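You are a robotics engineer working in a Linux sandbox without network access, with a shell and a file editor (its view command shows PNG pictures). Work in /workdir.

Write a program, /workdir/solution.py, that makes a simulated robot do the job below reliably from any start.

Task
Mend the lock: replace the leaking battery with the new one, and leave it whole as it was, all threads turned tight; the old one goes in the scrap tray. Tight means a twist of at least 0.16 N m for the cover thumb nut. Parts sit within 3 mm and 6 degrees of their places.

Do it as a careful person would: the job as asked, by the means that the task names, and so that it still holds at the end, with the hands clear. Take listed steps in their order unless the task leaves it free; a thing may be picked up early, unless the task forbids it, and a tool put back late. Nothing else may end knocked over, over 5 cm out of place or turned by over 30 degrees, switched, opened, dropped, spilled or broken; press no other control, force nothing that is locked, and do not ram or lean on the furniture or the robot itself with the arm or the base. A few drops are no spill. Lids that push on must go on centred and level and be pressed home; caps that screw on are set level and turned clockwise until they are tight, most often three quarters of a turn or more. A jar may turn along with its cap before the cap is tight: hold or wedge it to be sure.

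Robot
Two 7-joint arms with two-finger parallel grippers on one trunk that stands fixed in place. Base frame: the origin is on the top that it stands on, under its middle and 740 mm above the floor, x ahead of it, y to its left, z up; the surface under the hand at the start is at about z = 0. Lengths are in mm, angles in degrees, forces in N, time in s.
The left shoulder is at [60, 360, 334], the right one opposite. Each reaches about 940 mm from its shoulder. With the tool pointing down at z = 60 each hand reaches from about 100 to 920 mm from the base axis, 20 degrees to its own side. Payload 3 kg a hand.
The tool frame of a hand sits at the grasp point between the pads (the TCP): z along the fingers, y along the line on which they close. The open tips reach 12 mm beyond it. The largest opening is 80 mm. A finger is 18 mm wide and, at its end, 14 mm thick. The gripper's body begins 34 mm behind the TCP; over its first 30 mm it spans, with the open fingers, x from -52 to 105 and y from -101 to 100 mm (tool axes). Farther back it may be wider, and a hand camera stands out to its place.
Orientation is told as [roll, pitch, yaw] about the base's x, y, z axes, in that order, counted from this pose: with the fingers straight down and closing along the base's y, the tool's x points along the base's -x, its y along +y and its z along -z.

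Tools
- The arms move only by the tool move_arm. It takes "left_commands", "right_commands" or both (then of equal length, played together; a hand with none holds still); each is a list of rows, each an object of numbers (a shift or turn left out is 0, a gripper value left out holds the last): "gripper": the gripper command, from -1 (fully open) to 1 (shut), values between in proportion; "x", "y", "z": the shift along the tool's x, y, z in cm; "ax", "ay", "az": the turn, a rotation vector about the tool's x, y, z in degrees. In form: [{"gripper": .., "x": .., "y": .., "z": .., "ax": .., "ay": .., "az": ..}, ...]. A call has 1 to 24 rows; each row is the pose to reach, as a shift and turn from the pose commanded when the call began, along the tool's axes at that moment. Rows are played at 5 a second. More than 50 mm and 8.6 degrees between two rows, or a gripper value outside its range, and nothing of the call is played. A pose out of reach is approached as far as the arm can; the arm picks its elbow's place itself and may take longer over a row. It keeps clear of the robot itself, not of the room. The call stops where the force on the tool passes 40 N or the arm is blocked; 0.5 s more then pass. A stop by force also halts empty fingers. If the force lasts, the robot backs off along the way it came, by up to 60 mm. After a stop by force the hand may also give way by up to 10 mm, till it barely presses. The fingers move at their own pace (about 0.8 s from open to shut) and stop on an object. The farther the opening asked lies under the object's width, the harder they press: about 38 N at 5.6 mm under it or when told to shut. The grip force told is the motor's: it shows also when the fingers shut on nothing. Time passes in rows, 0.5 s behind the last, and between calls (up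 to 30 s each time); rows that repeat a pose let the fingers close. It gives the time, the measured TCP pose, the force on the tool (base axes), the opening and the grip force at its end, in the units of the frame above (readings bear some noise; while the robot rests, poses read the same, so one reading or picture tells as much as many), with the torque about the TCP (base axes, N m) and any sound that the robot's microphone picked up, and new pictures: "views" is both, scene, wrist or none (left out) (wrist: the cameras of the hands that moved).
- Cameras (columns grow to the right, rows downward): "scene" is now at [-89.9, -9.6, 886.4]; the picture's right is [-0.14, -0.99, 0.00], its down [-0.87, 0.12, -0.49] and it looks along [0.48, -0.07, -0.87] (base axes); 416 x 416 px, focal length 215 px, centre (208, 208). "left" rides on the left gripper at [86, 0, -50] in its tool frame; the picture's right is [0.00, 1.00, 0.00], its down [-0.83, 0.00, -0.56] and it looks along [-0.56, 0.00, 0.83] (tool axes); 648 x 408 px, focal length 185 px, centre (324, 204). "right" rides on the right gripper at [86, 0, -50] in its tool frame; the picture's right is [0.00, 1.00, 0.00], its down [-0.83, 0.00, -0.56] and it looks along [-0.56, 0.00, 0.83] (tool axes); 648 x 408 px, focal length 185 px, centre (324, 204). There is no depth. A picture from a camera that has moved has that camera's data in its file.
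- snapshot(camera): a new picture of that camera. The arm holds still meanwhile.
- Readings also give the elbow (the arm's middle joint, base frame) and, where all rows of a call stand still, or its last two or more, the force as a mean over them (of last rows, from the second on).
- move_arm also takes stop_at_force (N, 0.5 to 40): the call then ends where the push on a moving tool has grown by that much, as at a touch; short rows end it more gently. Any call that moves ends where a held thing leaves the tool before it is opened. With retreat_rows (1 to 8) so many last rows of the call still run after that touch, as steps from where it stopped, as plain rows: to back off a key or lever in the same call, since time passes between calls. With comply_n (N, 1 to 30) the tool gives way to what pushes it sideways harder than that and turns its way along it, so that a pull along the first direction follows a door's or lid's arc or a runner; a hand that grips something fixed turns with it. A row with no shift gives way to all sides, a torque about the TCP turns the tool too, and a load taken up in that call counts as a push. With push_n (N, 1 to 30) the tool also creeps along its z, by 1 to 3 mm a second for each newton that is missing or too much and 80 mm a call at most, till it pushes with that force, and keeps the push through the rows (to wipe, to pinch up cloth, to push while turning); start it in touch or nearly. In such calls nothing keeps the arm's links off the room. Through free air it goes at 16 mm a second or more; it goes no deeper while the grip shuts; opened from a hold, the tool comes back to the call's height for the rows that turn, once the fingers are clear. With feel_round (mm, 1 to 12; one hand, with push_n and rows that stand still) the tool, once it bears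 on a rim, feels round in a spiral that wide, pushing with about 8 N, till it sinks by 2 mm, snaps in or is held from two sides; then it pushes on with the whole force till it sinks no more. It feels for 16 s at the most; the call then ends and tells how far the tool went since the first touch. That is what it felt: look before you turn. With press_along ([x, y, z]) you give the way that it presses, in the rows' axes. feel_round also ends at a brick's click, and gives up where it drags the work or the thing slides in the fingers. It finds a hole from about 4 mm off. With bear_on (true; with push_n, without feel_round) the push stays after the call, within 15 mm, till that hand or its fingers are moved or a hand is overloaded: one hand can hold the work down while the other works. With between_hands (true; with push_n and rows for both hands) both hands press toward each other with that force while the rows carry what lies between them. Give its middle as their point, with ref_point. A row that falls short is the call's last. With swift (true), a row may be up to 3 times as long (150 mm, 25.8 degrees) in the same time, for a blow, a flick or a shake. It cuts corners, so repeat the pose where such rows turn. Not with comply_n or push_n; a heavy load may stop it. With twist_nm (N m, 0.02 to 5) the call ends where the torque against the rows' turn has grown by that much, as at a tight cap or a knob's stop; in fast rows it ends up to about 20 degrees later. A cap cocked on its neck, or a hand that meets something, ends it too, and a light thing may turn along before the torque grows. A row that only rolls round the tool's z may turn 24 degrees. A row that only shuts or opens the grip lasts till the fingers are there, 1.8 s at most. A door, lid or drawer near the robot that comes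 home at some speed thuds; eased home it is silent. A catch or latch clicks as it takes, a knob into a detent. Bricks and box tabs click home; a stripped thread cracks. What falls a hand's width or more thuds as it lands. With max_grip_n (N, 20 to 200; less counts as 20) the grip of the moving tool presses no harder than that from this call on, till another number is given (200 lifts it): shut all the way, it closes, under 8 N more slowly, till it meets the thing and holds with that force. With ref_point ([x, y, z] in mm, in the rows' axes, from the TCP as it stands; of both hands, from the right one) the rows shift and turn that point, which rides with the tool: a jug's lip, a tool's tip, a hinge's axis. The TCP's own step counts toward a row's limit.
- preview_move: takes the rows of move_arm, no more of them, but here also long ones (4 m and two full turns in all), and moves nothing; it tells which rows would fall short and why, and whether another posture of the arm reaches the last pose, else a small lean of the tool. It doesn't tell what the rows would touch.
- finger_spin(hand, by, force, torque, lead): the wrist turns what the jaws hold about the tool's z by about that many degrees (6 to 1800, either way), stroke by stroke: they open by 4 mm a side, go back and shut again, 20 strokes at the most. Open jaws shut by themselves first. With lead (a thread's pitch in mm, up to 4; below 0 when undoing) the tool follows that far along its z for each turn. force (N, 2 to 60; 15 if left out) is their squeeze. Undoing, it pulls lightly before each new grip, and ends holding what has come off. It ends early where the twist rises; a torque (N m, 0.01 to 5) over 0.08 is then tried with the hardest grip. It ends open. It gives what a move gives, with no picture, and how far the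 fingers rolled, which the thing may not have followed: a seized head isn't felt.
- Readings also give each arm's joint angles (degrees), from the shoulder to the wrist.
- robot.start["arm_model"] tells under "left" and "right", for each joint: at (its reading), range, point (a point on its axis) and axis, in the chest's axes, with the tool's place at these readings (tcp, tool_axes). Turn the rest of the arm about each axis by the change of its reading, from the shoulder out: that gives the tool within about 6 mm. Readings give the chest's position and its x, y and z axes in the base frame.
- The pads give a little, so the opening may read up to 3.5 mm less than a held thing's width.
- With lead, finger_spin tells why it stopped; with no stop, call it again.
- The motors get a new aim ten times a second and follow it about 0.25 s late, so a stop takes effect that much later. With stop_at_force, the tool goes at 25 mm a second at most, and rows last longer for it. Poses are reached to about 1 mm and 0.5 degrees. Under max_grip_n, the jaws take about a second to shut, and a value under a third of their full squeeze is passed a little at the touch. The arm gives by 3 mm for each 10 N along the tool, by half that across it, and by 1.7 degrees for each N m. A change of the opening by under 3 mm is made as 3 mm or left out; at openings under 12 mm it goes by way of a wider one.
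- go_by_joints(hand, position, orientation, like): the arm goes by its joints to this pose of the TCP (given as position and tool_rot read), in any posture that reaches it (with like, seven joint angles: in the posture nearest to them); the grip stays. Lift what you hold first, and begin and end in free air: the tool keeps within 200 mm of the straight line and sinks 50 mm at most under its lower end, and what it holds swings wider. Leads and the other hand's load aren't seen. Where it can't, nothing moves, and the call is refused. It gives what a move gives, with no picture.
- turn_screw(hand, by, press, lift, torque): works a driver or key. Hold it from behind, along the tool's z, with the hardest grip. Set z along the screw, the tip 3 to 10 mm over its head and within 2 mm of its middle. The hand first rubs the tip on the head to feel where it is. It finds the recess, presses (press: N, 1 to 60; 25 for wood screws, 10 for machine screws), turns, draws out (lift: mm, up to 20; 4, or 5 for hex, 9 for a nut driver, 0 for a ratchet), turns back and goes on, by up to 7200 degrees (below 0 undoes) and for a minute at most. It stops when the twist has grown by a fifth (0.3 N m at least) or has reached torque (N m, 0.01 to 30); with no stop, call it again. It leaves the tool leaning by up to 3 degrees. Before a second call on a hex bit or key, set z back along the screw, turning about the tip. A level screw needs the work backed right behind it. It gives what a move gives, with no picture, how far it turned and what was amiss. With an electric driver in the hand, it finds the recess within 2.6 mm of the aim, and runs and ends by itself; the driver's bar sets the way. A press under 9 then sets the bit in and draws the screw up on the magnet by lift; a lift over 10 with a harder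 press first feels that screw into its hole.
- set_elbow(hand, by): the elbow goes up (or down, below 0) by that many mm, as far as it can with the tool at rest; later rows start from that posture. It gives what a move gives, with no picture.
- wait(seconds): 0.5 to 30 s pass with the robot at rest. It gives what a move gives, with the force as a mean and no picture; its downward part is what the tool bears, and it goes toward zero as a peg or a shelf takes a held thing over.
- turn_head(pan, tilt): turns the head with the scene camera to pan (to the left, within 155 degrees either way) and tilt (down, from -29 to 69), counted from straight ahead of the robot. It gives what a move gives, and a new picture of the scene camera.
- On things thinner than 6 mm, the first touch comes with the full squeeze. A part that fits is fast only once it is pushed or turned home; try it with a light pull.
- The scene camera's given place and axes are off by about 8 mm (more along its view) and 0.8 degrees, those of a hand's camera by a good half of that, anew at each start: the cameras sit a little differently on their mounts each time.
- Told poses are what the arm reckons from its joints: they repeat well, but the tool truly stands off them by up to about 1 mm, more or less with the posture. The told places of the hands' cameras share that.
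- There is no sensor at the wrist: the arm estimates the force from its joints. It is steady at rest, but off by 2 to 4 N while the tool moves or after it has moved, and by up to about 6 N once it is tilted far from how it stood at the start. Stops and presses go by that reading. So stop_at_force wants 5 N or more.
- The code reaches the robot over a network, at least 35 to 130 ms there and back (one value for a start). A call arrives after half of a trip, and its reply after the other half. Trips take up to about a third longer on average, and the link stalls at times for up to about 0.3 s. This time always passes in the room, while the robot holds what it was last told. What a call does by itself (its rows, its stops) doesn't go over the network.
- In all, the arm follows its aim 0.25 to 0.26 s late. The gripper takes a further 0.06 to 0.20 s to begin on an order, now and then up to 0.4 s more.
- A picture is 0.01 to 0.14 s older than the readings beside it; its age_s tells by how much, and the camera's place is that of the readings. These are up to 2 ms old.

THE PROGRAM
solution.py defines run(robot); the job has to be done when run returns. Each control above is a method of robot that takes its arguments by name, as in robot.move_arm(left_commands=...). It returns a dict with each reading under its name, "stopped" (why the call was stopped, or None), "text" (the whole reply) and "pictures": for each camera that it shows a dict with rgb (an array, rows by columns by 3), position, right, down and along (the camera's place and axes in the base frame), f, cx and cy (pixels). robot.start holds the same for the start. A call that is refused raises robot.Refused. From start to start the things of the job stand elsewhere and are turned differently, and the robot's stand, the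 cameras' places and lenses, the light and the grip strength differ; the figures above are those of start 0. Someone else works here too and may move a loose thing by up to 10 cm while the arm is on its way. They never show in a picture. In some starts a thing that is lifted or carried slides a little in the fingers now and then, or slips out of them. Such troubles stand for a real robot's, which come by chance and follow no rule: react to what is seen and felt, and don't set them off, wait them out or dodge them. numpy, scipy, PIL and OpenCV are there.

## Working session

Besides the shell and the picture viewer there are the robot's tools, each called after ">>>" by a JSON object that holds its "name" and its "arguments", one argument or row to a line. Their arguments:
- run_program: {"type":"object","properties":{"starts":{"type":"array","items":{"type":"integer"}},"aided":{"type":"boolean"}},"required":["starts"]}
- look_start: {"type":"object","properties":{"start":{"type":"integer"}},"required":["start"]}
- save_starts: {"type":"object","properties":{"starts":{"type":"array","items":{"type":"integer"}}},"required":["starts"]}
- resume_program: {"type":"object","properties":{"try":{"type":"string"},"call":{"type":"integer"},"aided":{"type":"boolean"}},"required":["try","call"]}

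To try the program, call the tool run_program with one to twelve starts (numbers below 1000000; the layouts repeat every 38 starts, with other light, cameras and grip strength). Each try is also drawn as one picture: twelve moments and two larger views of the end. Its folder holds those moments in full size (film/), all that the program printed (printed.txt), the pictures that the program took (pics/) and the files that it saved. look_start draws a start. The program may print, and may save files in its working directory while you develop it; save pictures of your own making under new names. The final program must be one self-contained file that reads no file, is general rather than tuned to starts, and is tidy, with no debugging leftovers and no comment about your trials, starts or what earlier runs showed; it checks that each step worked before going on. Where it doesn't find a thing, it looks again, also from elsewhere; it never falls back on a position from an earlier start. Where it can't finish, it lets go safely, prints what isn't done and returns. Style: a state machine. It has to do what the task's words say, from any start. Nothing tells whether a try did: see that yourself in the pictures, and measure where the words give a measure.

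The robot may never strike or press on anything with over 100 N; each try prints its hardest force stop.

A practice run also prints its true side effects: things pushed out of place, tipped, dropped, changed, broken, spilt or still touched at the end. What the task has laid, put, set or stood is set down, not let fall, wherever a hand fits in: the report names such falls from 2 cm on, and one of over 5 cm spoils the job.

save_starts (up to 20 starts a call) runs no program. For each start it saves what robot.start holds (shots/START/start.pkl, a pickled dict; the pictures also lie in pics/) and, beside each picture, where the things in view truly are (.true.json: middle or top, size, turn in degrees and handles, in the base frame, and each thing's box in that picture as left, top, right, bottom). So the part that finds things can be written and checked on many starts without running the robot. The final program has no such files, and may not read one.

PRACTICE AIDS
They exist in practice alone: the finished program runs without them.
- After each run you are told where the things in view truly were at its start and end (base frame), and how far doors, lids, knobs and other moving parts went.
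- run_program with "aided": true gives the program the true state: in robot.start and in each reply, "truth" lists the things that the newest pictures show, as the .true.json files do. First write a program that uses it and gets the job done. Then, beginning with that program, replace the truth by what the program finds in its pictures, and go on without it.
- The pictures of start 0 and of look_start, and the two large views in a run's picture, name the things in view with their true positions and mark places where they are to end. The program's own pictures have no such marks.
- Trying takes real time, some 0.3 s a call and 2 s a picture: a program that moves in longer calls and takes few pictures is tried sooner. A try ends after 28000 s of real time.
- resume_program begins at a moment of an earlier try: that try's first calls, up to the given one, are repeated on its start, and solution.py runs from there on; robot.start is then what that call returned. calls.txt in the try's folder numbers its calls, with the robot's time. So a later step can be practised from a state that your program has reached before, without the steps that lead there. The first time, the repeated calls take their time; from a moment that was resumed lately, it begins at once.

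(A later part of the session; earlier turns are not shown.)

```bash
cd /workdir; cat src/e_room.py; cat src/d_arm.py
```

```text
# ---------------------------------------------------------------- the room

class Room:
    """What is known of the things: it finds them in views, and plans on a map of their heights."""
    TABLE = ((60, 700), (-640, 480))
    PARKING = ((80, 640), (-450, 470))
    WALL = 670.0
    GIRTH = 110.0               # how far the wrist and the forearm's end stand out from the tool's axis
    CORNER, CELL, CELLS = np.array([-150.0, -800.0]), 5.0, np.array([200, 300])

    def __init__(self):
        self.parts = make_parts()
        *self.outer, self.old, self.new = self.parts
        self.lever, self.knob, *self.nuts, self.cover, _ = self.outer
        self.lock = Thing("lock", Shape(*BLOCK.prisms, *WORKS.prisms), [(BLOCK, "wood"), (BLOCK_TOP, None)], 360)
        self.tray = Thing("scrap tray", TRAY, [(TRAY_OUTSIDE, "red")])
        self.leaflet = Thing("leaflet", LEAFLET, [(PAGE, "print")], 360)
        self.shunned = []           # (shape, frame) where nothing is to be laid
        self.in_way = None          # a part that has to be laid elsewhere before another can be taken
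        self.pillars = self.heights([(PILLARS, np.eye(4))], 15)

    def next_move(self):
        """The part that is to be moved next, or None, and where it goes. The new battery is laid ready first."""
        if self.in_way:
            return self.in_way, "table"
        if self.old.place != "tray":
            part = next((part for part in (self.new, *self.outer) if part.place != "table"), self.old)
            return part, "tray" if part is self.old else "table"
        stack = [self.new, *self.outer[::-1]]
        return next((part for part in stack if not (part.place == "lock" and part.fast)), None), "lock"

    def pose(self, thing):
        if thing.place != "lock":
            return thing.pose
        return None if self.lock.pose is None else self.lock.pose @ thing.seat

    def solids(self, *without):
        things = [thing for thing in (self.lock, self.tray, self.leaflet, *self.parts) if thing not in without]
        return [(thing.shape, self.pose(thing)) for thing in things if self.pose(thing) is not None]

    # ---- finding things in views

    def seated_looks(self, parts):
        return [(part.looks[0][0].placed(part.seat[0, 3], part.seat[2, 3]), part.looks[0][1])
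                for part in parts if part.place == "lock"]

    def looks(self, thing):
        """The outlines to which a thing is fitted. The lock adds its nuts."""
        return thing.looks + (self.seated_looks(self.nuts) if thing is self.lock else [])

    def marks(self, thing, rest=UPRIGHT):
        """The patches by which a thing is known. The lock adds its outer parts or what they cover."""
        looks = thing.looks
        if thing is self.lock:
            looks = looks + self.seated_looks(self.outer) + [(CIRCUIT, "green")] * (self.cover.place != "lock")
        if thing is self.old:
            return [Crust() if rest is UPRIGHT else Shade(thing.shape.corners[0], "drab", rest)]
        return [Patch(corners, colour, rest) for shape, colour in looks if colour
                for corners in shape.corners[:1 if rest is UPRIGHT else 3]]

    def rate(self, thing, views, pose):
        """How sure it is, from 0 to 1, that the views show a thing at a frame."""
        self.blind(views, thing)
        colouring = likeness(views, self.marks(thing, thing.rest(pose)), pose[None])[0]
        faint, plain = (-0.3, 0.2) if thing.looks[0][1] == "black" else (0, 0.3)
        return agreement(views, self.looks(thing), pose) * ramp(colouring, faint, plain)

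    def blind(self, views, thing):
        """Lets all else that is known hide what lies behind it in the views."""
        without = [thing] + [nut for nut in self.nuts if thing is self.lock and nut.place == "lock"]
        blinds = self.solids(*without) + [(PILLARS, np.eye(4))]
        if thing is self.lock and thing.pose is not None:
            blinds.append((WORKS, thing.pose))
        for view in views:
            view.blinds = blinds

    def hidden(self, thing, view):
        """Tells whether too little of a thing shows in a view to judge by."""
        self.blind([view], thing)
        shown = sum(view.outline(shape, self.pose(thing))[0].sum() for shape, _ in self.looks(thing))
        return shown < (50 if thing is self.lock else 20)

    def survey(self, view):
        """Takes the rough places of the things not yet seen from a picture of the whole table."""
        for thing, rest, yaws, least in ((self.lock, UPRIGHT, (-180, 180), 0.24),
                                         (self.leaflet, PAGE_REST, (-130, -50), 0.5),
                                         (self.tray, UPRIGHT, (0, 180), 0.7), (self.new, flat(z=8), (0, 180), 0.5)):
            if thing.pose is None:
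                self.blind([view], thing)
                hits = search([view], self.marks(thing), [rest], self.TABLE, yaws)
                if hits and hits[0][0] > least:
                    thing.pose = hits[0][1] @ inverse(rest)
                    self.shunned += [(BOARD, thing.pose)] * (thing is self.new)

    def around(self, centre, radius):
        return [(max(middle - radius, low), min(middle + radius, high))
                for middle, (low, high) in zip(centre, self.TABLE)]

    def candidates(self, thing, views, area, known, rest=UPRIGHT):
        """The likely frames of a thing that lies in a given way.

        These are its known one, a part's seat, and the best in an area, where those on the table count more.
        """
        thing.pose, marks = None, self.marks(thing, rest)
        self.blind(views, thing)
        on_others = thing in self.parts and (thing is not self.old or rest is UPRIGHT)
        rests = [flat(z=z) @ rest for z in ((3, 22, 42, 72) if on_others else (0,))]
        yaws = (0, thing.period if rest is UPRIGHT or thing is self.lever else 180)
        hits = search(views, marks, rests, area, yaws, 4)
        if thing in self.parts:
            hits = [(score + 0.4 * (pose[2, 3] < rest[2, 3] + 10), *climb(views, marks, pose, (4, 4, 5, 7, 7, 4)))
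                    for score, pose in hits if not self.buried(thing, pose, 24)]
        poses = [hit[-1] for hit in sorted(hits, key=lambda hit: -sum(hit[:-1]))]
        if rest is UPRIGHT:
            poses = [known, self.lock.pose @ thing.seat if thing in self.parts else None] + poses
        return [pose for pose in poses if pose is not None]

    def best(self, thing, known, fits):
        """Of (score, frame, ...) the best, or Nones. A thing has rather not moved, nor turned end for end."""
        def merit(found):
            score, pose = found[:2]
            if known is None:
                return score
            turned = angle(pose, known) > 90 and thing is not self.lever
            return score - 0.1 * (distance(pose, known) > 6) - 0.1 * turned

        thing.pose, found = known, max(fits, key=merit, default=(0, None, None))
        return found[1:] if found[0] > 0.5 else (None, None)

    def calibrate(self, views, area):
        """Fits the lock and the camera's mount to views from all round it; returns both frames, or Nones."""
        lock, known, cameras, fits = self.lock, self.lock.pose, [view.camera for view in views], []
        for lock.pose in self.candidates(lock, views, area, known)[:3 * (len(views) > 1)]:
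            for view, camera in zip(views, cameras):
                view.camera = camera
            mount = np.eye(4)
            for rounds in (rounds_for(self.looks(lock), (20, 12, 6))[:3], rounds_for(self.looks(lock), (4, 3))):
                self.blind(views, lock)
                lock.pose, change = fit(views, rounds, lock.pose, (20, 20, 0, 0, 0, 5), mount_doubt=(8, 8, 8, 1, 1, 1))
                mount = mount @ change
            fits.append((self.rate(lock, views, lock.pose), lock.pose, mount))
        return self.best(lock, known, fits)

    def recognise(self, thing, views, area):
        """Looks for a thing in an area, in any slight tilt, and then toppled; returns its frame, or None."""
        known, fits = thing.pose, [(0, None)]
        for rest in thing.guises:
            poses = self.candidates(thing, views, area, known, rest)[:7 if rest is UPRIGHT else 4]
            fits += [self.tried(thing, views, pose) for pose in poses]
            score, pose = max(fits, key=lambda pair: pair[0])
            if score > 0.9:
                break
        for _ in range(2 if score > 0.3 and thing is self.lever else 0):
            score, pose = self.tried(thing, views, thing.shape.spun(pose, turn(yaw=180)))
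            fits.append((score, pose))
        return self.best(thing, known, fits[1:])[0]

    def tried(self, thing, views, pose):
        """Fits a thing from a rough frame; returns (score, frame)."""
        thing.pose, doubt = pose, (10, 10, 15, 12, 12, 8) if thing in self.parts else (15, 15, 0, 0, 0, 8)
        for reaches in ((12, 8), (4, 2)):
            self.blind(views, thing)
            thing.pose = refine(views, self.looks(thing), thing.pose, doubt, reaches)
        if thing in self.parts and self.buried(thing, thing.pose, 10):
            return 0, thing.pose
        return self.rate(thing, views, thing.pose) * (0.7 if self.floats(thing) else 1), thing.pose

    def buried(self, part, pose, depth):
        """Tells whether a frame puts a part that deep into the table, the block or the cover, or a nut on its twin."""
        twins, middle = [self.pose(nut) for nut in self.nuts if part in self.nuts and nut is not part], flat(z=9)
        if any(distance(pose @ middle, twin @ middle) < 18 for twin in twins):
            return True
        cores = [(Shape(box(280, 90, 0, 36)), self.lock.pose)]
        if part is not self.cover and self.cover.place in ("lock", "table"):
            cores.append((Shape(box(255, 44, 0, 36)), self.pose(self.cover)))
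        return self.depth(self.heights(cores, 0), apply(pose, part.shape.filling)) > depth

    def floats(self, thing):
        """Tells whether a thing has nothing known under it to lie on."""
        return self.depth(self.heights(self.solids(thing), 5), apply(thing.pose, thing.shape.filling)) < -15

    def way_round(self, thing, pose, views):
        """Of the frames that give a thing the same outline, the one that its label, socket, foot or last frame tell."""
        def merit(each):
            sign = 0
            if thing is self.new:
                sign = 3 * sum(labelled(view, each) for view in views) - tilt(each) / 9000
            elif thing is self.knob:
                sign = sum(marked(view, view.value, each @ face, 2) * side
                           for view in views for face, side in KNOB_FACES)
            elif thing in self.nuts:
                ground = each @ inverse(thing.rest(each))
                sign = -0.1 * min(abs(ground[2, 3]), 5) - tilt(ground) / 50
            return sign - (tilt(each) if thing.pose is None else angle(each, thing.pose)) / 3000

        flips = (0, 180) if thing in (self.new, self.knob, *self.nuts) else (0,)
        yaws = np.arange(0, 360, 5 if thing in self.nuts else 180 if thing is self.new else thing.period)
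        return max((thing.shape.spun(pose, turn(0, flip, yaw)) for flip in flips for yaw in yaws), key=merit)

    def settle(self, thing, pose, views):
        """Enters a thing that was found at a frame: which way round it is and what it lies on."""
        pose = self.way_round(thing, pose, views)
        thing.pose, thing.place, ground = pose, "loose", pose @ inverse(thing.rest(pose))
        if thing is self.old and np.all(np.abs(apply(inverse(self.tray.pose), ground[:3, 3])) < (35, 35, 12)):
            thing.place = "tray"
        elif thing not in self.parts or (abs(ground[2, 3]) < 3.5 and tilt(ground) < 6):
            thing.lay(pose)
        elif self.seated(thing, pose):
            thing.place = "lock"
        if thing in self.parts:
            thing.fast &= thing.place == "lock"

    def seated(self, part, pose):
        off = inverse(self.lock.pose @ part.seat) @ pose
        turned = 0 if part in self.nuts else abs(wrap(heading(off), part.period))
        return np.linalg.norm(off[:3, 3]) < 3 and max(turned, tilt(off)) < 5

    def refit(self, thing, view):
        """Fits a thing near its known frame, which stands if the fit is much worse; returns (score, frame).

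        The lock's far end tells the camera's dip too.
        """
        known, (doubt, dip) = self.pose(thing), (2, 0.3) if thing is self.lock else (5, 0)
        self.blind([view], thing)
        pose = refine([view], self.looks(thing), known, (doubt, doubt, 0, 0, 0, doubt * (thing.period > 45)),
                      mount_doubt=(0, 0, 0, dip, 0, 0))
        score, before = (self.rate(thing, [view], each) for each in (pose, known))
        return (score, pose) if score >= before / 2 else (before, known)

    def missed(self, thing, score, least):
        """Tells whether a score is too low for a thing to be there. Less is asked where it was missed and yet found."""
        pose = self.pose(thing)
        if score >= least * (1 - sum(distance(pose, other) < 4 for other in thing.misses) / 2):
            return False
        thing.misses += (pose,)
        return True

    def follow_up(self, thing, view):
        """Makes the frames of a thing and of what it is in more exact from a close view, or finds them astray."""
        base = {"lock": self.lock, "tray": self.tray}.get(thing.place)
        for each in (base, thing)[base is None:]:
            if self.hidden(each, view):
                continue
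            score, pose = self.refit(each, view)
            if each is self.new and each.rest(pose) is UPRIGHT and labelled(view, pose) < 0:
                score /= 3
            if self.missed(each, score, 0.4) or (each.place == "lock" and distance(pose, self.pose(each)) > 4):
                thing.pose = self.pose(thing)
                thing.place = each.place = "astray"
                raise Trouble(f"the {each.name} is not where it should be")
            if score > 0.4:
                each.pose = pose

    def glance(self, view, without):
        """Checks the other things on the table that are in plain view; tells whether any has been moved."""
        moved = False
        for thing in (self.tray, *self.parts):
            if thing.place != "table" or thing is without or distance(view.camera, thing.pose) > 300:
                continue
            self.blind([view], thing)
            if (view.shows(apply(thing.pose, thing.shape.filling)).mean() > 0.7
                    and self.rate(thing, [view], thing.pose) < 0.5
                    and self.missed(thing, self.refit(thing, view)[0], 0.3)):
                area = self.around(thing.pose[:2, 3], 160)
                hits = search([view], self.marks(thing), [UPRIGHT], area, (0, thing.period))
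                self.shunned.append((thing.shape, thing.pose))
                thing.pose = next((pose for score, pose in hits if score > 0.35), thing.pose)
                thing.place, moved = "astray", True
< truncated lines 271-333 >
... path) / 3
            cost += 1000 * self.height_at(self.pillars, points[:, :len(load)]).any() + 50 * self.past_wall(points)
            paths.append((cost, np.vstack([path, goal])))
        paths.sort(key=lambda pair: pair[0])
        return [path for cost, path in paths if cost < paths[0][0] + 400]

    def claims(self, part, arm):
        """The room that is kept for the fingers beside what is taken before a part, and for the cover."""
        later = self.parts[self.parts.index(part) + 1:]
        claims = [(other, other.pose) for other in self.parts
                  if other.place == "loose" or (other.place == "table" and other in later)]
        if part is not self.cover and self.cover.place == "lock":
            claims += [(self.cover, spot) for spot in self.spots(self.cover, *[(arm, self.cover.grip)] * 2)[:1]]
        return [solid for other, pose in claims for solid in (
            (other.shape, pose), (Shape(box(30, other.opening + 60, 0, 40)), levelled(pose @ other.grip)))]

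    def spots(self, part, layer, taker, rest=UPRIGHT, opening=0, claims=()):
        """Free places on the table to lay a part and to take it again, each by an (arm, grip); the best first."""
        start, found = self.pose(part) @ inverse(rest), []
        solids = [*self.solids(part), *self.shunned, *claims]
        pillars, wide = self.heights([(PILLARS, np.eye(4))], 40), self.heights(self.solids(part), self.GIRTH)
        grids = {margin: np.maximum(self.heights(solids, margin), pillars) for margin in (5, 10, 20, 35)}
        spots = lattice(*(np.arange(*span, 15) for span in self.PARKING), [0])
        spots = spots[self.height_at(grids[5], spots) == 0]
        hand = hand_points(round(max(part.opening, opening)))
        body = np.vstack([part.shape.filling] + [apply(grip, hand) for _, grip in (layer, taker)])
        wrists = np.vstack([apply(grip, WRIST) for _, grip in (layer, taker)])
        for yaw in np.arange(-180, 180, 20):
            turned = flat(yaw=heading(start) + yaw) @ rest
            effort = sum(arm.effort(turned @ grip, spots) for arm, grip in (layer, taker))
            places, effort = spots[effort < 250], effort[effort < 250]
            points = places[:, None] + apply(turned, body)
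            own, room = points[:, :len(part.shape.filling), :2], np.zeros(len(places))
            free = ((own > np.min(self.PARKING, 1)) & (own < np.max(self.PARKING, 1))).all((1, 2))
            free &= (points[..., 0] < self.WALL).all(1)
            for margin, grid in grids.items():
                tops = self.height_at(grid, points[free])
                free[free] = ((tops == 0) | (tops < points[free][..., 2] - 4)).all(1)
                room += margin * free
            aside = places[:, 1] * (layer[0].sign + taker[0].sign)
            way = np.linalg.norm(places - start[:3, 3], axis=1)
            costs = (way - aside) / 4 + abs(yaw) / 2 + effort ** 2 / 100 - 5 * room + 1e6 * (room == 0)
            costs += (places[:, 0] - self.WALL + 160).clip(0)
            costs += 2 * self.depth(wide, places[:, None] + apply(turned, wrists)).clip(0)
            found += [(costs[i], frame(places[i]) @ turned) for i in np.argsort(costs)[:3] if room[i]]
        return [spot for _, spot in sorted(found, key=lambda pair: pair[0])]


# ---------------------------------------------------------------- moving

def eased(length, speed):
    """The shares of a way that are done after each row, with a gentle start and stop."""
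    for count in itertools.count(1):
        rising = 14.0 * (np.arange(count) + 0.6)
        steps = np.minimum(speed, np.minimum(rising, rising[::-1]))
        if steps.sum() >= length:
            return np.cumsum(steps) / steps.sum()


class Arm:
    """One arm and its camera. aim is the pose that it is commanded to, pose the measured one."""
    SPAN = (250.0, 695.0)       # from the shoulder to the wrist, with the elbow well inside its range
    LENGTH = 207.0              # from the wrist to the grasp point
    LOWEST = 185.0              # the wrist's height at which the forearm clears the lock
    HOVER = 70.0                # how far over a part the hand stops to look
    WRIST = (-157.0, 68.0)      # the last joint's range, well inside its ends
    PARKED = ((500, 420, 420), [50, -28, -48, 124, -20, 78, 8])
    READY = ((480, 300, 330), [5, -10, 0, 138, 0, 53, 0])
    GIVE = 0.36                 # along the tool, in mm for each N

    def __init__(self, robot, side):
        self.robot, self.side = robot, side
        self.sign = 1.0 if side == "left" else -1.0
        self.shoulder = np.array([60.0, 360.0 * self.sign, 334.0])
        self.mount, self.heard = None, ""
        self.read(robot.start)
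        self.aim = self.pose

    def read(self, reply):
        self.opening, self.joints = reply[self.side + "_opening"], reply[self.side + "_joint angles"]
        self.pose = self.wound(np.r_[reply[self.side + "_position"], reply[self.side + "_tool_rot"]], self.joints[6])
        self.elbow = np.array(reply[self.side + "_elbow"])
        self.heard += " ".join(re.findall("heard:.*", reply["text"]))
        return reply

    def polar(self, position):
        x, y = position[..., 0] - self.shoulder[0], position[..., 1] - self.shoulder[1]
        return np.hypot(x, y), np.degrees(np.arctan2(y, x))

    def wrist(self, pose):
        """About where the last joint stands at a pose."""
        return self.sign * (pose[..., 5] - self.polar(pose)[1])

    def strain(self, pose):
        return abs(self.wrist(pose) - sum(self.WRIST) / 2)

    def stretch(self, tool, shifts=np.zeros(3)):
        """For a tool frame, at each of many shifts: 0 well within reach, 300 at about its near, far or low end."""
        axis, excess = tool[:3, 2], []
        for length in (self.LENGTH, self.LENGTH + self.HOVER):
            top = shifts + tool[:3, 3] - length * axis - self.shoulder
            outward = (top * [1, 1, 0]) @ (np.eye(3) - np.outer(axis, axis))
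            wrist = top - 88 * outward / np.linalg.norm(outward, axis=-1, keepdims=True)
            span, height = np.linalg.norm(wrist, axis=-1), wrist[..., 2] + self.shoulder[2]
            excess += [10 * (self.SPAN[0] - span), 15 * (span - self.SPAN[1]), 12 * (self.LOWEST - height)]
        return np.max(excess, 0).clip(0)

    def effort(self, tool, shifts):
        """Like stretch, but with the end of the last joint's range too."""
        azimuth = self.polar(shifts + tool[:3, 3])[1]
        strain = np.abs(wrap(self.sign * (tool_pose(tool)[5] - azimuth) - np.mean(self.WRIST)))
        return np.maximum(self.stretch(tool, shifts), 6 * (strain - 95))

    def wound(self, pose, wrist=sum(WRIST) / 2):
        """The same pose, with the yaw that brings the last joint nearest to an angle."""
        return shifted(pose, yaw=self.sign * 360.0 * np.round((wrist - self.wrist(pose)) / 360.0))

    def pose_at(self, tool):
        return self.wound(tool_pose(tool))

    def sweep(self, goal, count, bulge=0.0):
        """Poses from the aim to a goal, round the shoulder."""
        shares = np.linspace(0, 1, count)
        poses = self.aim + np.outer(shares, goal - self.aim)
        radius, azimuth = (first + shares * (last - first) for first, last in zip(*map(self.polar, (self.aim, goal))))
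        radius, azimuth = radius + bulge * np.sin(np.pi * shares), np.radians(azimuth)
        poses[:, :2] = self.shoulder[:2] + radius[:, None] * np.c_[np.cos(azimuth), np.sin(azimuth)]
        return poses

    def rows(self, poses):
        here, rows = inverse(tool_frame(self.aim)), []
        for pose in poses:
            step = here @ tool_frame(pose)
            spin, expected = Rotation.from_matrix(step[:3, :3]).as_rotvec(degrees=True), self.aim[5] - pose[5]
            if abs(expected) > 150 and spin[2] * expected < 0:
                spin *= 1 - 360.0 / np.linalg.norm(spin)
            rows.append(dict(zip(("x", "y", "z", "ax", "ay", "az"), map(float, np.r_[step[:3, 3] / 10, spin]))))
        return rows

    def misses(self, poses):
        """The indices of those poses, taken in turn, that are out of reach."""
        text = self.robot.preview_move(**{self.side + "_commands": self.rows(poses)})["text"]
        return [int(row) - 1 for rows in re.findall(r"fall short: row ([\d, ]+)", text)
                for row in re.findall(r"\d+", rows)]

    def reaches(self, pose, hover=HOVER):
        """Tells whether the arm can come down to a pose from that far behind it."""
        above = backed(pose, hover)
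        way = self.sweep(above, 7)[1:]
        way[:, 2] = max(250.0, above[2])
        return max(self.misses([*way, above, pose]), default=0) < len(way)

    def play(self, poses, openings=(), **options):
        """Plays a row for each pose; returns why the call ended early, or None."""
        rows, start = self.rows(poses), self.aim
        for index, opening in dict(openings).items():
            rows[index]["gripper"] = float(np.clip(1 - opening / 40, -1, 1))
        reply = self.read(self.robot.move_arm(**{self.side + "_commands": rows}, **options))
        ended = reply["stopped"] or ("out of reach" if "out of reach" in reply["text"] else None)
        way = poses[-1] - start
        if "on the row's line" in reply["text"] and np.linalg.norm(way[:3]) > 0.5:
            self.aim = start + way * np.dot(self.pose[:3] - start[:3], way[:3]) / np.dot(way[:3], way[:3])
        else:
            self.aim = self.pose if ended else poses[-1]
        if "left the tool" in reply["text"]:
            raise Trouble("it slipped out of the fingers")
        return ended

    def follow(self, path, speed, opening=None, **options):
        """Moves through the poses of a path, by speed mm a row at most; returns why it ended early, or None."""
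        path = np.vstack([self.aim, path])
        legs = np.diff(path, axis=0)
        lengths = np.maximum(np.linalg.norm(legs[:, :3], axis=1), np.linalg.norm(legs[:, 3:], axis=1) * speed / 7.8)
        marks = np.r_[0, np.cumsum(lengths + 1e-6)]
        calls = int(np.ceil(len(eased(marks[-1], speed)) / 21))
        for call in range(calls):
            stations = (call + eased(marks[-1] / calls, speed)) * marks[-1] / calls
            poses = np.array([np.interp(stations, marks, column) for column in path.T]).T
            ended = self.play(poses, {} if opening is None else {0: opening}, **options)
            if ended:
                return ended
        return None

    def strays(self):
        off = np.abs(self.pose - self.aim)
        return off[:3].max() > 1.2 or off[3:].max() > 0.7

    def go(self, *path, speed=40.0, opening=None):
        """Moves through free air and comes to rest at the path's end."""
        ended = self.follow(path, speed, opening)
        if not ended and self.strays():
            self.wait()
        if (self.strays() or ended == "out of reach") and np.abs(self.pose - path[-1]).max() < 25:
            self.aim = self.pose
            ended = self.follow(path[-1], 15.0)
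        if ended:
            raise (Trouble if ended == "out of reach" else Blocked)(f"the {self.side} arm stopped: {ended}")

    def back_off(self):
        """Backs along the tool; where the robot's own body is in the way, it goes ahead too."""
        try:
            self.go(backed(self.aim, self.HOVER), speed=25)
        except Trouble:
            self.go(backed(self.aim, self.HOVER) + [50, 0, 0, 0, 0, 0], speed=25)

    def touch(self, goal, slack=0.0, force=8.0):
        """Moves slowly toward a goal; tells whether it met something. Farther than slack from it, it makes sure."""
        for _ in range(3):
            before = self.pose
            ended = self.follow(goal, 4.0, stop_at_force=force)
            if ended == "out of reach":
                raise Trouble(f"the {self.side} arm stopped: {ended}")
            if not ended or abs(self.pose[2] - goal[2]) < slack or abs(self.pose[2] - before[2]) < 1:
                break
        return bool(ended)

    def feel(self, width):
        """Presses lightly and feels round until what it holds sinks in."""
        self.play([self.aim] * 3, push_n=10, feel_round=width)
        self.aim = self.pose

    def press(self, force):
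        """Presses down on what it touches, and eases off again."""
        self.play([shifted(self.aim, -force * self.GIVE * share) for share in (0.3, 0.6, 0.8, 1, 1, 1, 1, 0.5, 0.05)])

    def grip(self, opening, **options):
        self.play([self.aim], {0: opening}, **options)

    def wait(self):
        self.read(self.robot.wait(seconds=0.5))

    def posture(self, posture):
        """Goes by its joints. A way on which the hand would dip is refused, so it then begins higher."""
        (x, y, z), joints = posture
        for tries_left in (3, 2, 1, 0):
            try:
                self.read(self.robot.go_by_joints(hand=self.side, position=[x, y * self.sign, z],
                                                  orientation=[0, 0, 0], like=joints))
                self.aim = self.pose
                return
            except self.robot.Refused:
                if not tries_left:
                    raise
                self.follow(shifted(self.aim, 80), 30.0)

    def unwind(self):
        """Where the elbow has swung aside: rises, away from the shoulder, and takes the ready posture again."""
        if abs(self.joints[2]) > 50:
            out = (self.aim[:2] - self.shoulder[:2]) * max(380 / self.polar(self.aim)[0] - 1, 0)
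            self.follow(shifted(self.aim, 60), 30.0)
            self.follow(np.r_[self.aim[:2] + out, self.READY[0][2], self.aim[3:]], 30.0)
            self.posture(self.READY)

    def raise_elbow(self):
        """Brings the elbow up where it hangs aside, for then the forearm passes low beside the hand."""
        (radius, azimuth), ahead = self.polar(self.elbow), self.polar(backed(self.pose, self.LENGTH))[1]
        if radius * abs(np.sin(np.radians(azimuth - ahead))) > 60:
            self.read(self.robot.set_elbow(hand=self.side, by=100))

    def look(self):
        picture = self.robot.snapshot(camera=self.side)["pictures"][self.side]
        hand = Shape(*HAND[:2], *fingers(self.opening)), tool_frame(self.pose)
        return View(picture, np.eye(4) if self.mount is None else self.mount, [hand])

    def roll_range(self):
        """The lowest and the highest yaw to which the hand can roll where it is."""
        ends = []
        for wrist in self.WRIST:
            span = self.sign * (wrist - self.wrist(self.aim))
            yaws = np.linspace(0, span, min(int(abs(span) / 10) + 2, 24))
            missed = self.misses([shifted(self.aim, yaw=yaw) for yaw in yaws])
            ends.append(self.aim[5] + (yaws[max(missed[0] - 1, 0)] - 5 * np.sign(span) if missed else span))
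        return min(ends), max(ends)

    def roll_rows(self, start, yaw):
        return [shifted(start, yaw=step) for step in
                np.linspace(0, yaw - start[5], int(abs(yaw - start[5]) / 23) + 2)[1:]]
```

```bash
cd /workdir; sed -n 215,290p src/e_room.py; ls; ls runs 2>/dev/null | tail -20; cat mk.sh; cat q41.py; cat src/x_log.py
```

```text
    def seated(self, part, pose):
        off = inverse(self.lock.pose @ part.seat) @ pose
        turned = 0 if part in self.nuts else abs(wrap(heading(off), part.period))
        return np.linalg.norm(off[:3, 3]) < 3 and max(turned, tilt(off)) < 5

    def refit(self, thing, view):
        """Fits a thing near its known frame, which stands if the fit is much worse; returns (score, frame).

        The lock's far end tells the camera's dip too.
        """
        known, (doubt, dip) = self.pose(thing), (2, 0.3) if thing is self.lock else (5, 0)
        self.blind([view], thing)
        pose = refine([view], self.looks(thing), known, (doubt, doubt, 0, 0, 0, doubt * (thing.period > 45)),
                      mount_doubt=(0, 0, 0, dip, 0, 0))
        score, before = (self.rate(thing, [view], each) for each in (pose, known))
        return (score, pose) if score >= before / 2 else (before, known)

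    def missed(self, thing, score, least):
        """Tells whether a score is too low for a thing to be there. Less is asked where it was missed and yet found."""
        pose = self.pose(thing)
        if score >= least * (1 - sum(distance(pose, other) < 4 for other in thing.misses) / 2):
            return False
        thing.misses += (pose,)
        return True

    def follow_up(self, thing, view):
        """Makes the frames of a thing and of what it is in more exact from a close view, or finds them astray."""
        base = {"lock": self.lock, "tray": self.tray}.get(thing.place)
        for each in (base, thing)[base is None:]:
            if self.hidden(each, view):
                continue
            score, pose = self.refit(each, view)
            if each is self.new and each.rest(pose) is UPRIGHT and labelled(view, pose) < 0:
                score /= 3
            if self.missed(each, score, 0.4) or (each.place == "lock" and distance(pose, self.pose(each)) > 4):
                thing.pose = self.pose(thing)
                thing.place = each.place = "astray"
                raise Trouble(f"the {each.name} is not where it should be")
            if score > 0.4:
                each.pose = pose

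    def glance(self, view, without):
        """Checks the other things on the table that are in plain view; tells whether any has been moved."""
        moved = False
        for thing in (self.tray, *self.parts):
            if thing.place != "table" or thing is without or distance(view.camera, thing.pose) > 300:
                continue
            self.blind([view], thing)
            if (view.shows(apply(thing.pose, thing.shape.filling)).mean() > 0.7
                    and self.rate(thing, [view], thing.pose) < 0.5
                    and self.missed(thing, self.refit(thing, view)[0], 0.3)):
                area = self.around(thing.pose[:2, 3], 160)
                hits = search([view], self.marks(thing), [UPRIGHT], area, (0, thing.period))
                self.shunned.append((thing.shape, thing.pose))
                thing.pose = next((pose for score, pose in hits if score > 0.35), thing.pose)
                thing.place, moved = "astray", True
        return moved

    # ---- planning

    def heights(self, solids, margin):
        grid = np.zeros(self.CELLS, np.float32)
        prisms = [apply(pose, corners) for shape, pose in solids for corners in shape.corners]
        for corners in sorted(prisms, key=lambda corners: corners[:, 2].max()):
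            cells = np.rint((corners[:, :2] - self.CORNER) / self.CELL).astype(np.int32)
            cv2.fillConvexPoly(grid, cv2.convexHull(cells[:, ::-1].copy()), float(corners[:, 2].max()))
        size = 2 * round(margin / self.CELL) + 1
        return cv2.dilate(grid, cv2.getStructuringElement(cv2.MORPH_ELLIPSE, (size, size)))

    def height_at(self, grid, points):
        cells = np.clip(np.rint((points[..., :2] - self.CORNER) / self.CELL), 0, self.CELLS - 1).astype(int)
        return grid[cells[..., 0], cells[..., 1]]

    def depth(self, grid, points):
        """How deep the points of a body lie under the map at the most."""
        return (self.height_at(grid, points) - points[..., 2]).max(-1)
col.pkl
e1.py
ed.py
final.py
fl.py
grid.py
hl.py
jl.py
k_t.py
kin0.py
lg.sh
mk.sh
mkres.py
mont.py
old
open.pkl
pics
pr.sh
q1.py
q10.py
q11.py
q12.py
q13.py
q14.py
q15.py
q16.py
q17.py
q18.py
q19.py
q2.py
q20.py
q21.py
q22.py
q23.py
q3.py
q30.py
q31.py
q32.py
q33.py
q34.py
q35.py
q36.py
q4.py
q40.py
q41.py
q5.py
q6.py
q7.out
q7.py
q8.py
q9.py
r1.out
r2.out
reg.py
runs
shots
solution.py
src
start0
t.py
t2.py
t3.py
t4.py
tab.py
topng.py
v
v_leaf.py
v_top.py
vlib.py
049_start131
050_start131
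051_start131
052_start131
053_start131
054_start131
055_start131
056_start131
057_start137
057_start138
057_start139
057_start140
057_start141
057_start142
057_start143
057_start144
057_start145
057_start146
057_start147
057_start148
#!/bin/bash
cd /workdir; cat src/[a-f]_*.py > final.py
if [ "$1" = final ]; then cp final.py solution.py; else cat final.py src/x_log.py $1 > solution.py; fi
python3 -m pyflakes final.py 2>/dev/null; python3 -c "import solution"; wc -l final.py
from vlib import *
import json
from PIL import Image
def pic(run,n):
    p=json.load(open(f'runs/{run}/pics/{n}.json')); p['rgb']=np.array(Image.open(f'runs/{run}/pics/{n}.png').convert('RGB')); return p
d=raw('047_start131',1); v0=View(d['pic']); CM=inverse(tool_frame(d['arm'][0]))@v0.camera
def view(run,n,op,mount=np.eye(4)):
    p=pic(run,n); tool=View(p).camera@inverse(CM)
    v=View(p,mount,[(Shape(*HAND[:2],*fingers(op)),tool)]); v.tool=tool; return v
if __name__=='__main__':
  ims=[]
  for run,lock,cal,hov in (('045_start133',(205,-121,0,-100),('052','057','061'),('312','362','413','464')),('045_start134',(388,-123,0,-103),('056','060','067'),('314','363'))):
    room=Room(); room.lock.pose=flat(*lock)
    vs=[view(run,n+'_right',80) for n in cal]
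    pose,mount=room.calibrate(vs,room.around(np.array(lock[:2],float),150)); print(pf(pose),np.round(mount[:3,3],1))
    for n in hov:
        room.lock.pose=pose; room.lock.place='table'
        for p in room.outer: p.place,p.pose='table',flat(900,900)
        v=view(run,n+'_right',44,mount)
        s,P=room.refit(room.lock,v); print(n,'lock %.2f'%s,pf(inverse(pose)@P),end=' '); room.lock.pose=P
        K=room.pose(room.old); s,P=room.refit(room.old,v); print('old %.2f'%s,pf(inverse(K)@P),'at seat %.2f'%room.rate(room.old,[v],K),'agree %.2f'%agreement([v],room.old.looks,K))
        ims.append(crop(v,img(v,3,over=[(room.old.shape,K),(room.old.shape,P)]),K[:3,3],300,500,3))
  tile(ims,6)


# ---- development only
import pickle as _pk, time as _tm, traceback as _tb, os as _os
_TN = {'lever':'door lever','thumb turn':'thumb turn','cover':'lock cover','clamp':'battery clamp','old battery':'leaking battery','new battery':'new battery','near nut':'cover thumb nut','far nut':'cover thumb nut','lock':'door lock','scrap tray':'scrap tray','leaflet':'leaflet'}
class _Spy:
    def __init__(s, robot):
        s.r, s.start, s.Refused, s.t, s.truth, s.n, s.pics, s.job = robot, robot.start, robot.Refused, 0, None, 0, 0, None
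        s.log = open('log.txt', 'w'); s.full = open('full.txt', 'w')
    def say(s, *a): print('%6.1f #%d' % (s.t, s.n), *a, file=s.log, flush=True)
    def __getattr__(s, name):
        def call(**kw):
            s.n += 1
            r = getattr(s.r, name)(**kw); s.t = r.get('t', s.t)
            text = ' | '.join(l for l in r['text'].split('\n') if not l.startswith(('left_', 'right_', 'chest', 'head', 't:', 'stops so far')) and 'joints allow' not in l)
            side = s.job.arm.side if s.job and s.job.arm else 'left'
            rows = kw.get(side + '_commands')
            print(s.n, s.t, name, {k: v for k, v in kw.items() if 'commands' not in k}, len(rows or ()), [r.get(side + '_' + k) for k in ('position', 'tool_rot', 'contact_force', 'opening', 'grasp_force', 'joint angles', 'moment')], text[:330], file=s.full, flush=True)
            if name != 'preview_move' and ('heard' in text or 'out of reach' in text or (r.get('stopped') and 'as was asked' not in text and 'sank' not in text)): s.say('   !', name, text[:200])
            if r.get('pictures'):
                s.truth = r.get('truth'); s.pics += 1
                cam, p = list(r['pictures'].items())[0]; j = s.job
                _pk.dump(dict(pic={k: v for k, v in p.items() if k != 'rgb'}, png=cv2.imencode('.png', p['rgb'])[1], cam=cam, truth=s.truth, arm=j.arm and (j.arm.pose, j.arm.opening, j.arm.mount), held=j.grip and j.grip.held, part=j.part and j.part.name,
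                              things={t.name: (t.place, t.pose) for t in (j.room.lock, j.room.tray, j.room.leaflet, *j.room.parts)}), open('p%03d.pkl' % s.pics, 'wb'))
            return r
        return call
    def err(s, name, pose):
        ts = [t for t in s.truth or () if t['name'] == _TN[name]]
        if not ts or pose is None: return ''
        t = min(ts, key=lambda t: np.linalg.norm(np.array(t['centre'][:2]) - pose[:2, 3]))
        T = flat(*t['centre'][:2], t['foot_top_z'][0], t['yaw']) @ flat(0, -51.7 * (name == 'lever')); d = inverse(T) @ pose
        return 'ERR %.1f %.1f %.1f y%.1f tilt %s' % (*d[:3, 3], wrap(heading(d), 45 if 'nut' in name else 180 if name in ('scrap tray', 'clamp', 'thumb turn', 'old battery') else 360), t['tilt'])
def _p(F): return 'None' if F is None else '(%.1f %.1f %.1f y%.1f t%.1f)' % (*F[:3, 3], heading(F), tilt(F))
def run(robot):
    spy = _Spy(robot); job = spy.job = Job(spy); room = job.room
    def hook(owner, name, after=None, before=None):
        f = getattr(owner, name)
        def g(*a, **k):
            if before: before(*a, **k)
            t0 = _tm.process_time(); r = f(*a, **k)
            if after: after(r, _tm.process_time() - t0, *a, **k)
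            return r
        setattr(owner, name, g)
    def state(name):
        f = getattr(job, name)
        def g():
            if name not in ('plan',): spy.say(name.upper(), (job.sought if name == 'find' else job.part).name if job.part else '', job.arm.side[0] if job.arm else '')
            try: return f()
            except (Trouble, spy.Refused) as e: spy.say('   TROUBLE', e); raise
        setattr(job, name, g)
    for st in State:
        if st is not State.DONE: state(st.name.lower())
    hook(room, 'survey', lambda r, dt, v: spy.say('   survey', *[f'{t.name} {_p(t.pose)} {spy.err(t.name, t.pose)};' for t in (room.lock, room.leaflet, room.tray, room.new)], '%.1fs' % dt))
    hook(room, 'calibrate', lambda r, dt, v, *a: spy.say('   calib p%d' % spy.pics, len(v), _p(r[0]), spy.err('lock', r[0]), 'mount', None if r[1] is None else np.round(r[1][:3, 3], 1), '%.1fs' % dt))
    hook(room, 'recognise', lambda r, dt, t, v, *a: spy.say('   recog p%d' % spy.pics, len(v), t.name, _p(r), r is not None and round(room.rate(t, v, r), 2), '%.1fs' % dt))
    hook(room, 'settle', lambda r, dt, t, *a: spy.say('   settle', t.name, t.place, 't%.0f' % tilt(t.pose), spy.err(t.name, t.pose)))
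    hook(room, 'refit', lambda r, dt, t, *a: spy.say('   refit p%d' % spy.pics, t.name, '%.2f' % r[0], 'moved', _p(inverse(room.pose(t)) @ r[1]), spy.err(t.name, r[1])))
    hook(job, 'see_held', lambda r, dt, v: spy.say('   held p%d %.2f' % (spy.pics, r[0]), 'd %.1f %.1f a%.1f' % tuple(r[1][[0, 2, 4]]), 'op', job.arm.opening, spy.err(job.part.name, tool_frame(job.arm.pose) @ job.grip.held)))
    hook(job, 'choose_grip', lambda r, dt: spy.say('   NO GRIP') if r is None else None if r.square else spy.say('   grip c%.0f' % r.cost, np.round(job.arm.pose_at(room.pose(job.part) @ r.tool)).astype(int).tolist(), 'rest t%.0f' % tilt(r.rest)))
    hook(room, 'glance', lambda r, dt, *a: r and spy.say('   GLANCE p%d' % spy.pics, [(t.name, _p(t.pose), spy.err(t.name, t.pose)) for t in (room.tray, *room.parts) if t.place == 'astray']))
    hook(room, 'hindrance', lambda r, dt, *a: r and spy.say('   IN WAY', r.name))
    hook(job, 'line_up', lambda r, dt, *a: spy.say('   goal', np.round(r, 1).tolist()))
    for arm in job.arms:
        hook(arm, 'touch', lambda r, dt, g, *a, arm=arm, **k: r and spy.say('   touch z%.1f' % arm.pose[2]))
        hook(arm, 'feel', lambda r, dt, w, arm=arm: spy.say('   FEEL', np.round(arm.pose[:3], 1).tolist()))
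        hook(arm, 'roll_range', lambda r, dt: spy.say('   range %.0f' % (r[1] - r[0])))
    try:
        if 'RESUME' in globals(): RESUME(job)
        job.run()
    except Exception: spy.say(_tb.format_exc()); raise
    finally: print('t', spy.t, 'calls', spy.n, 'pics', spy.pics)
```

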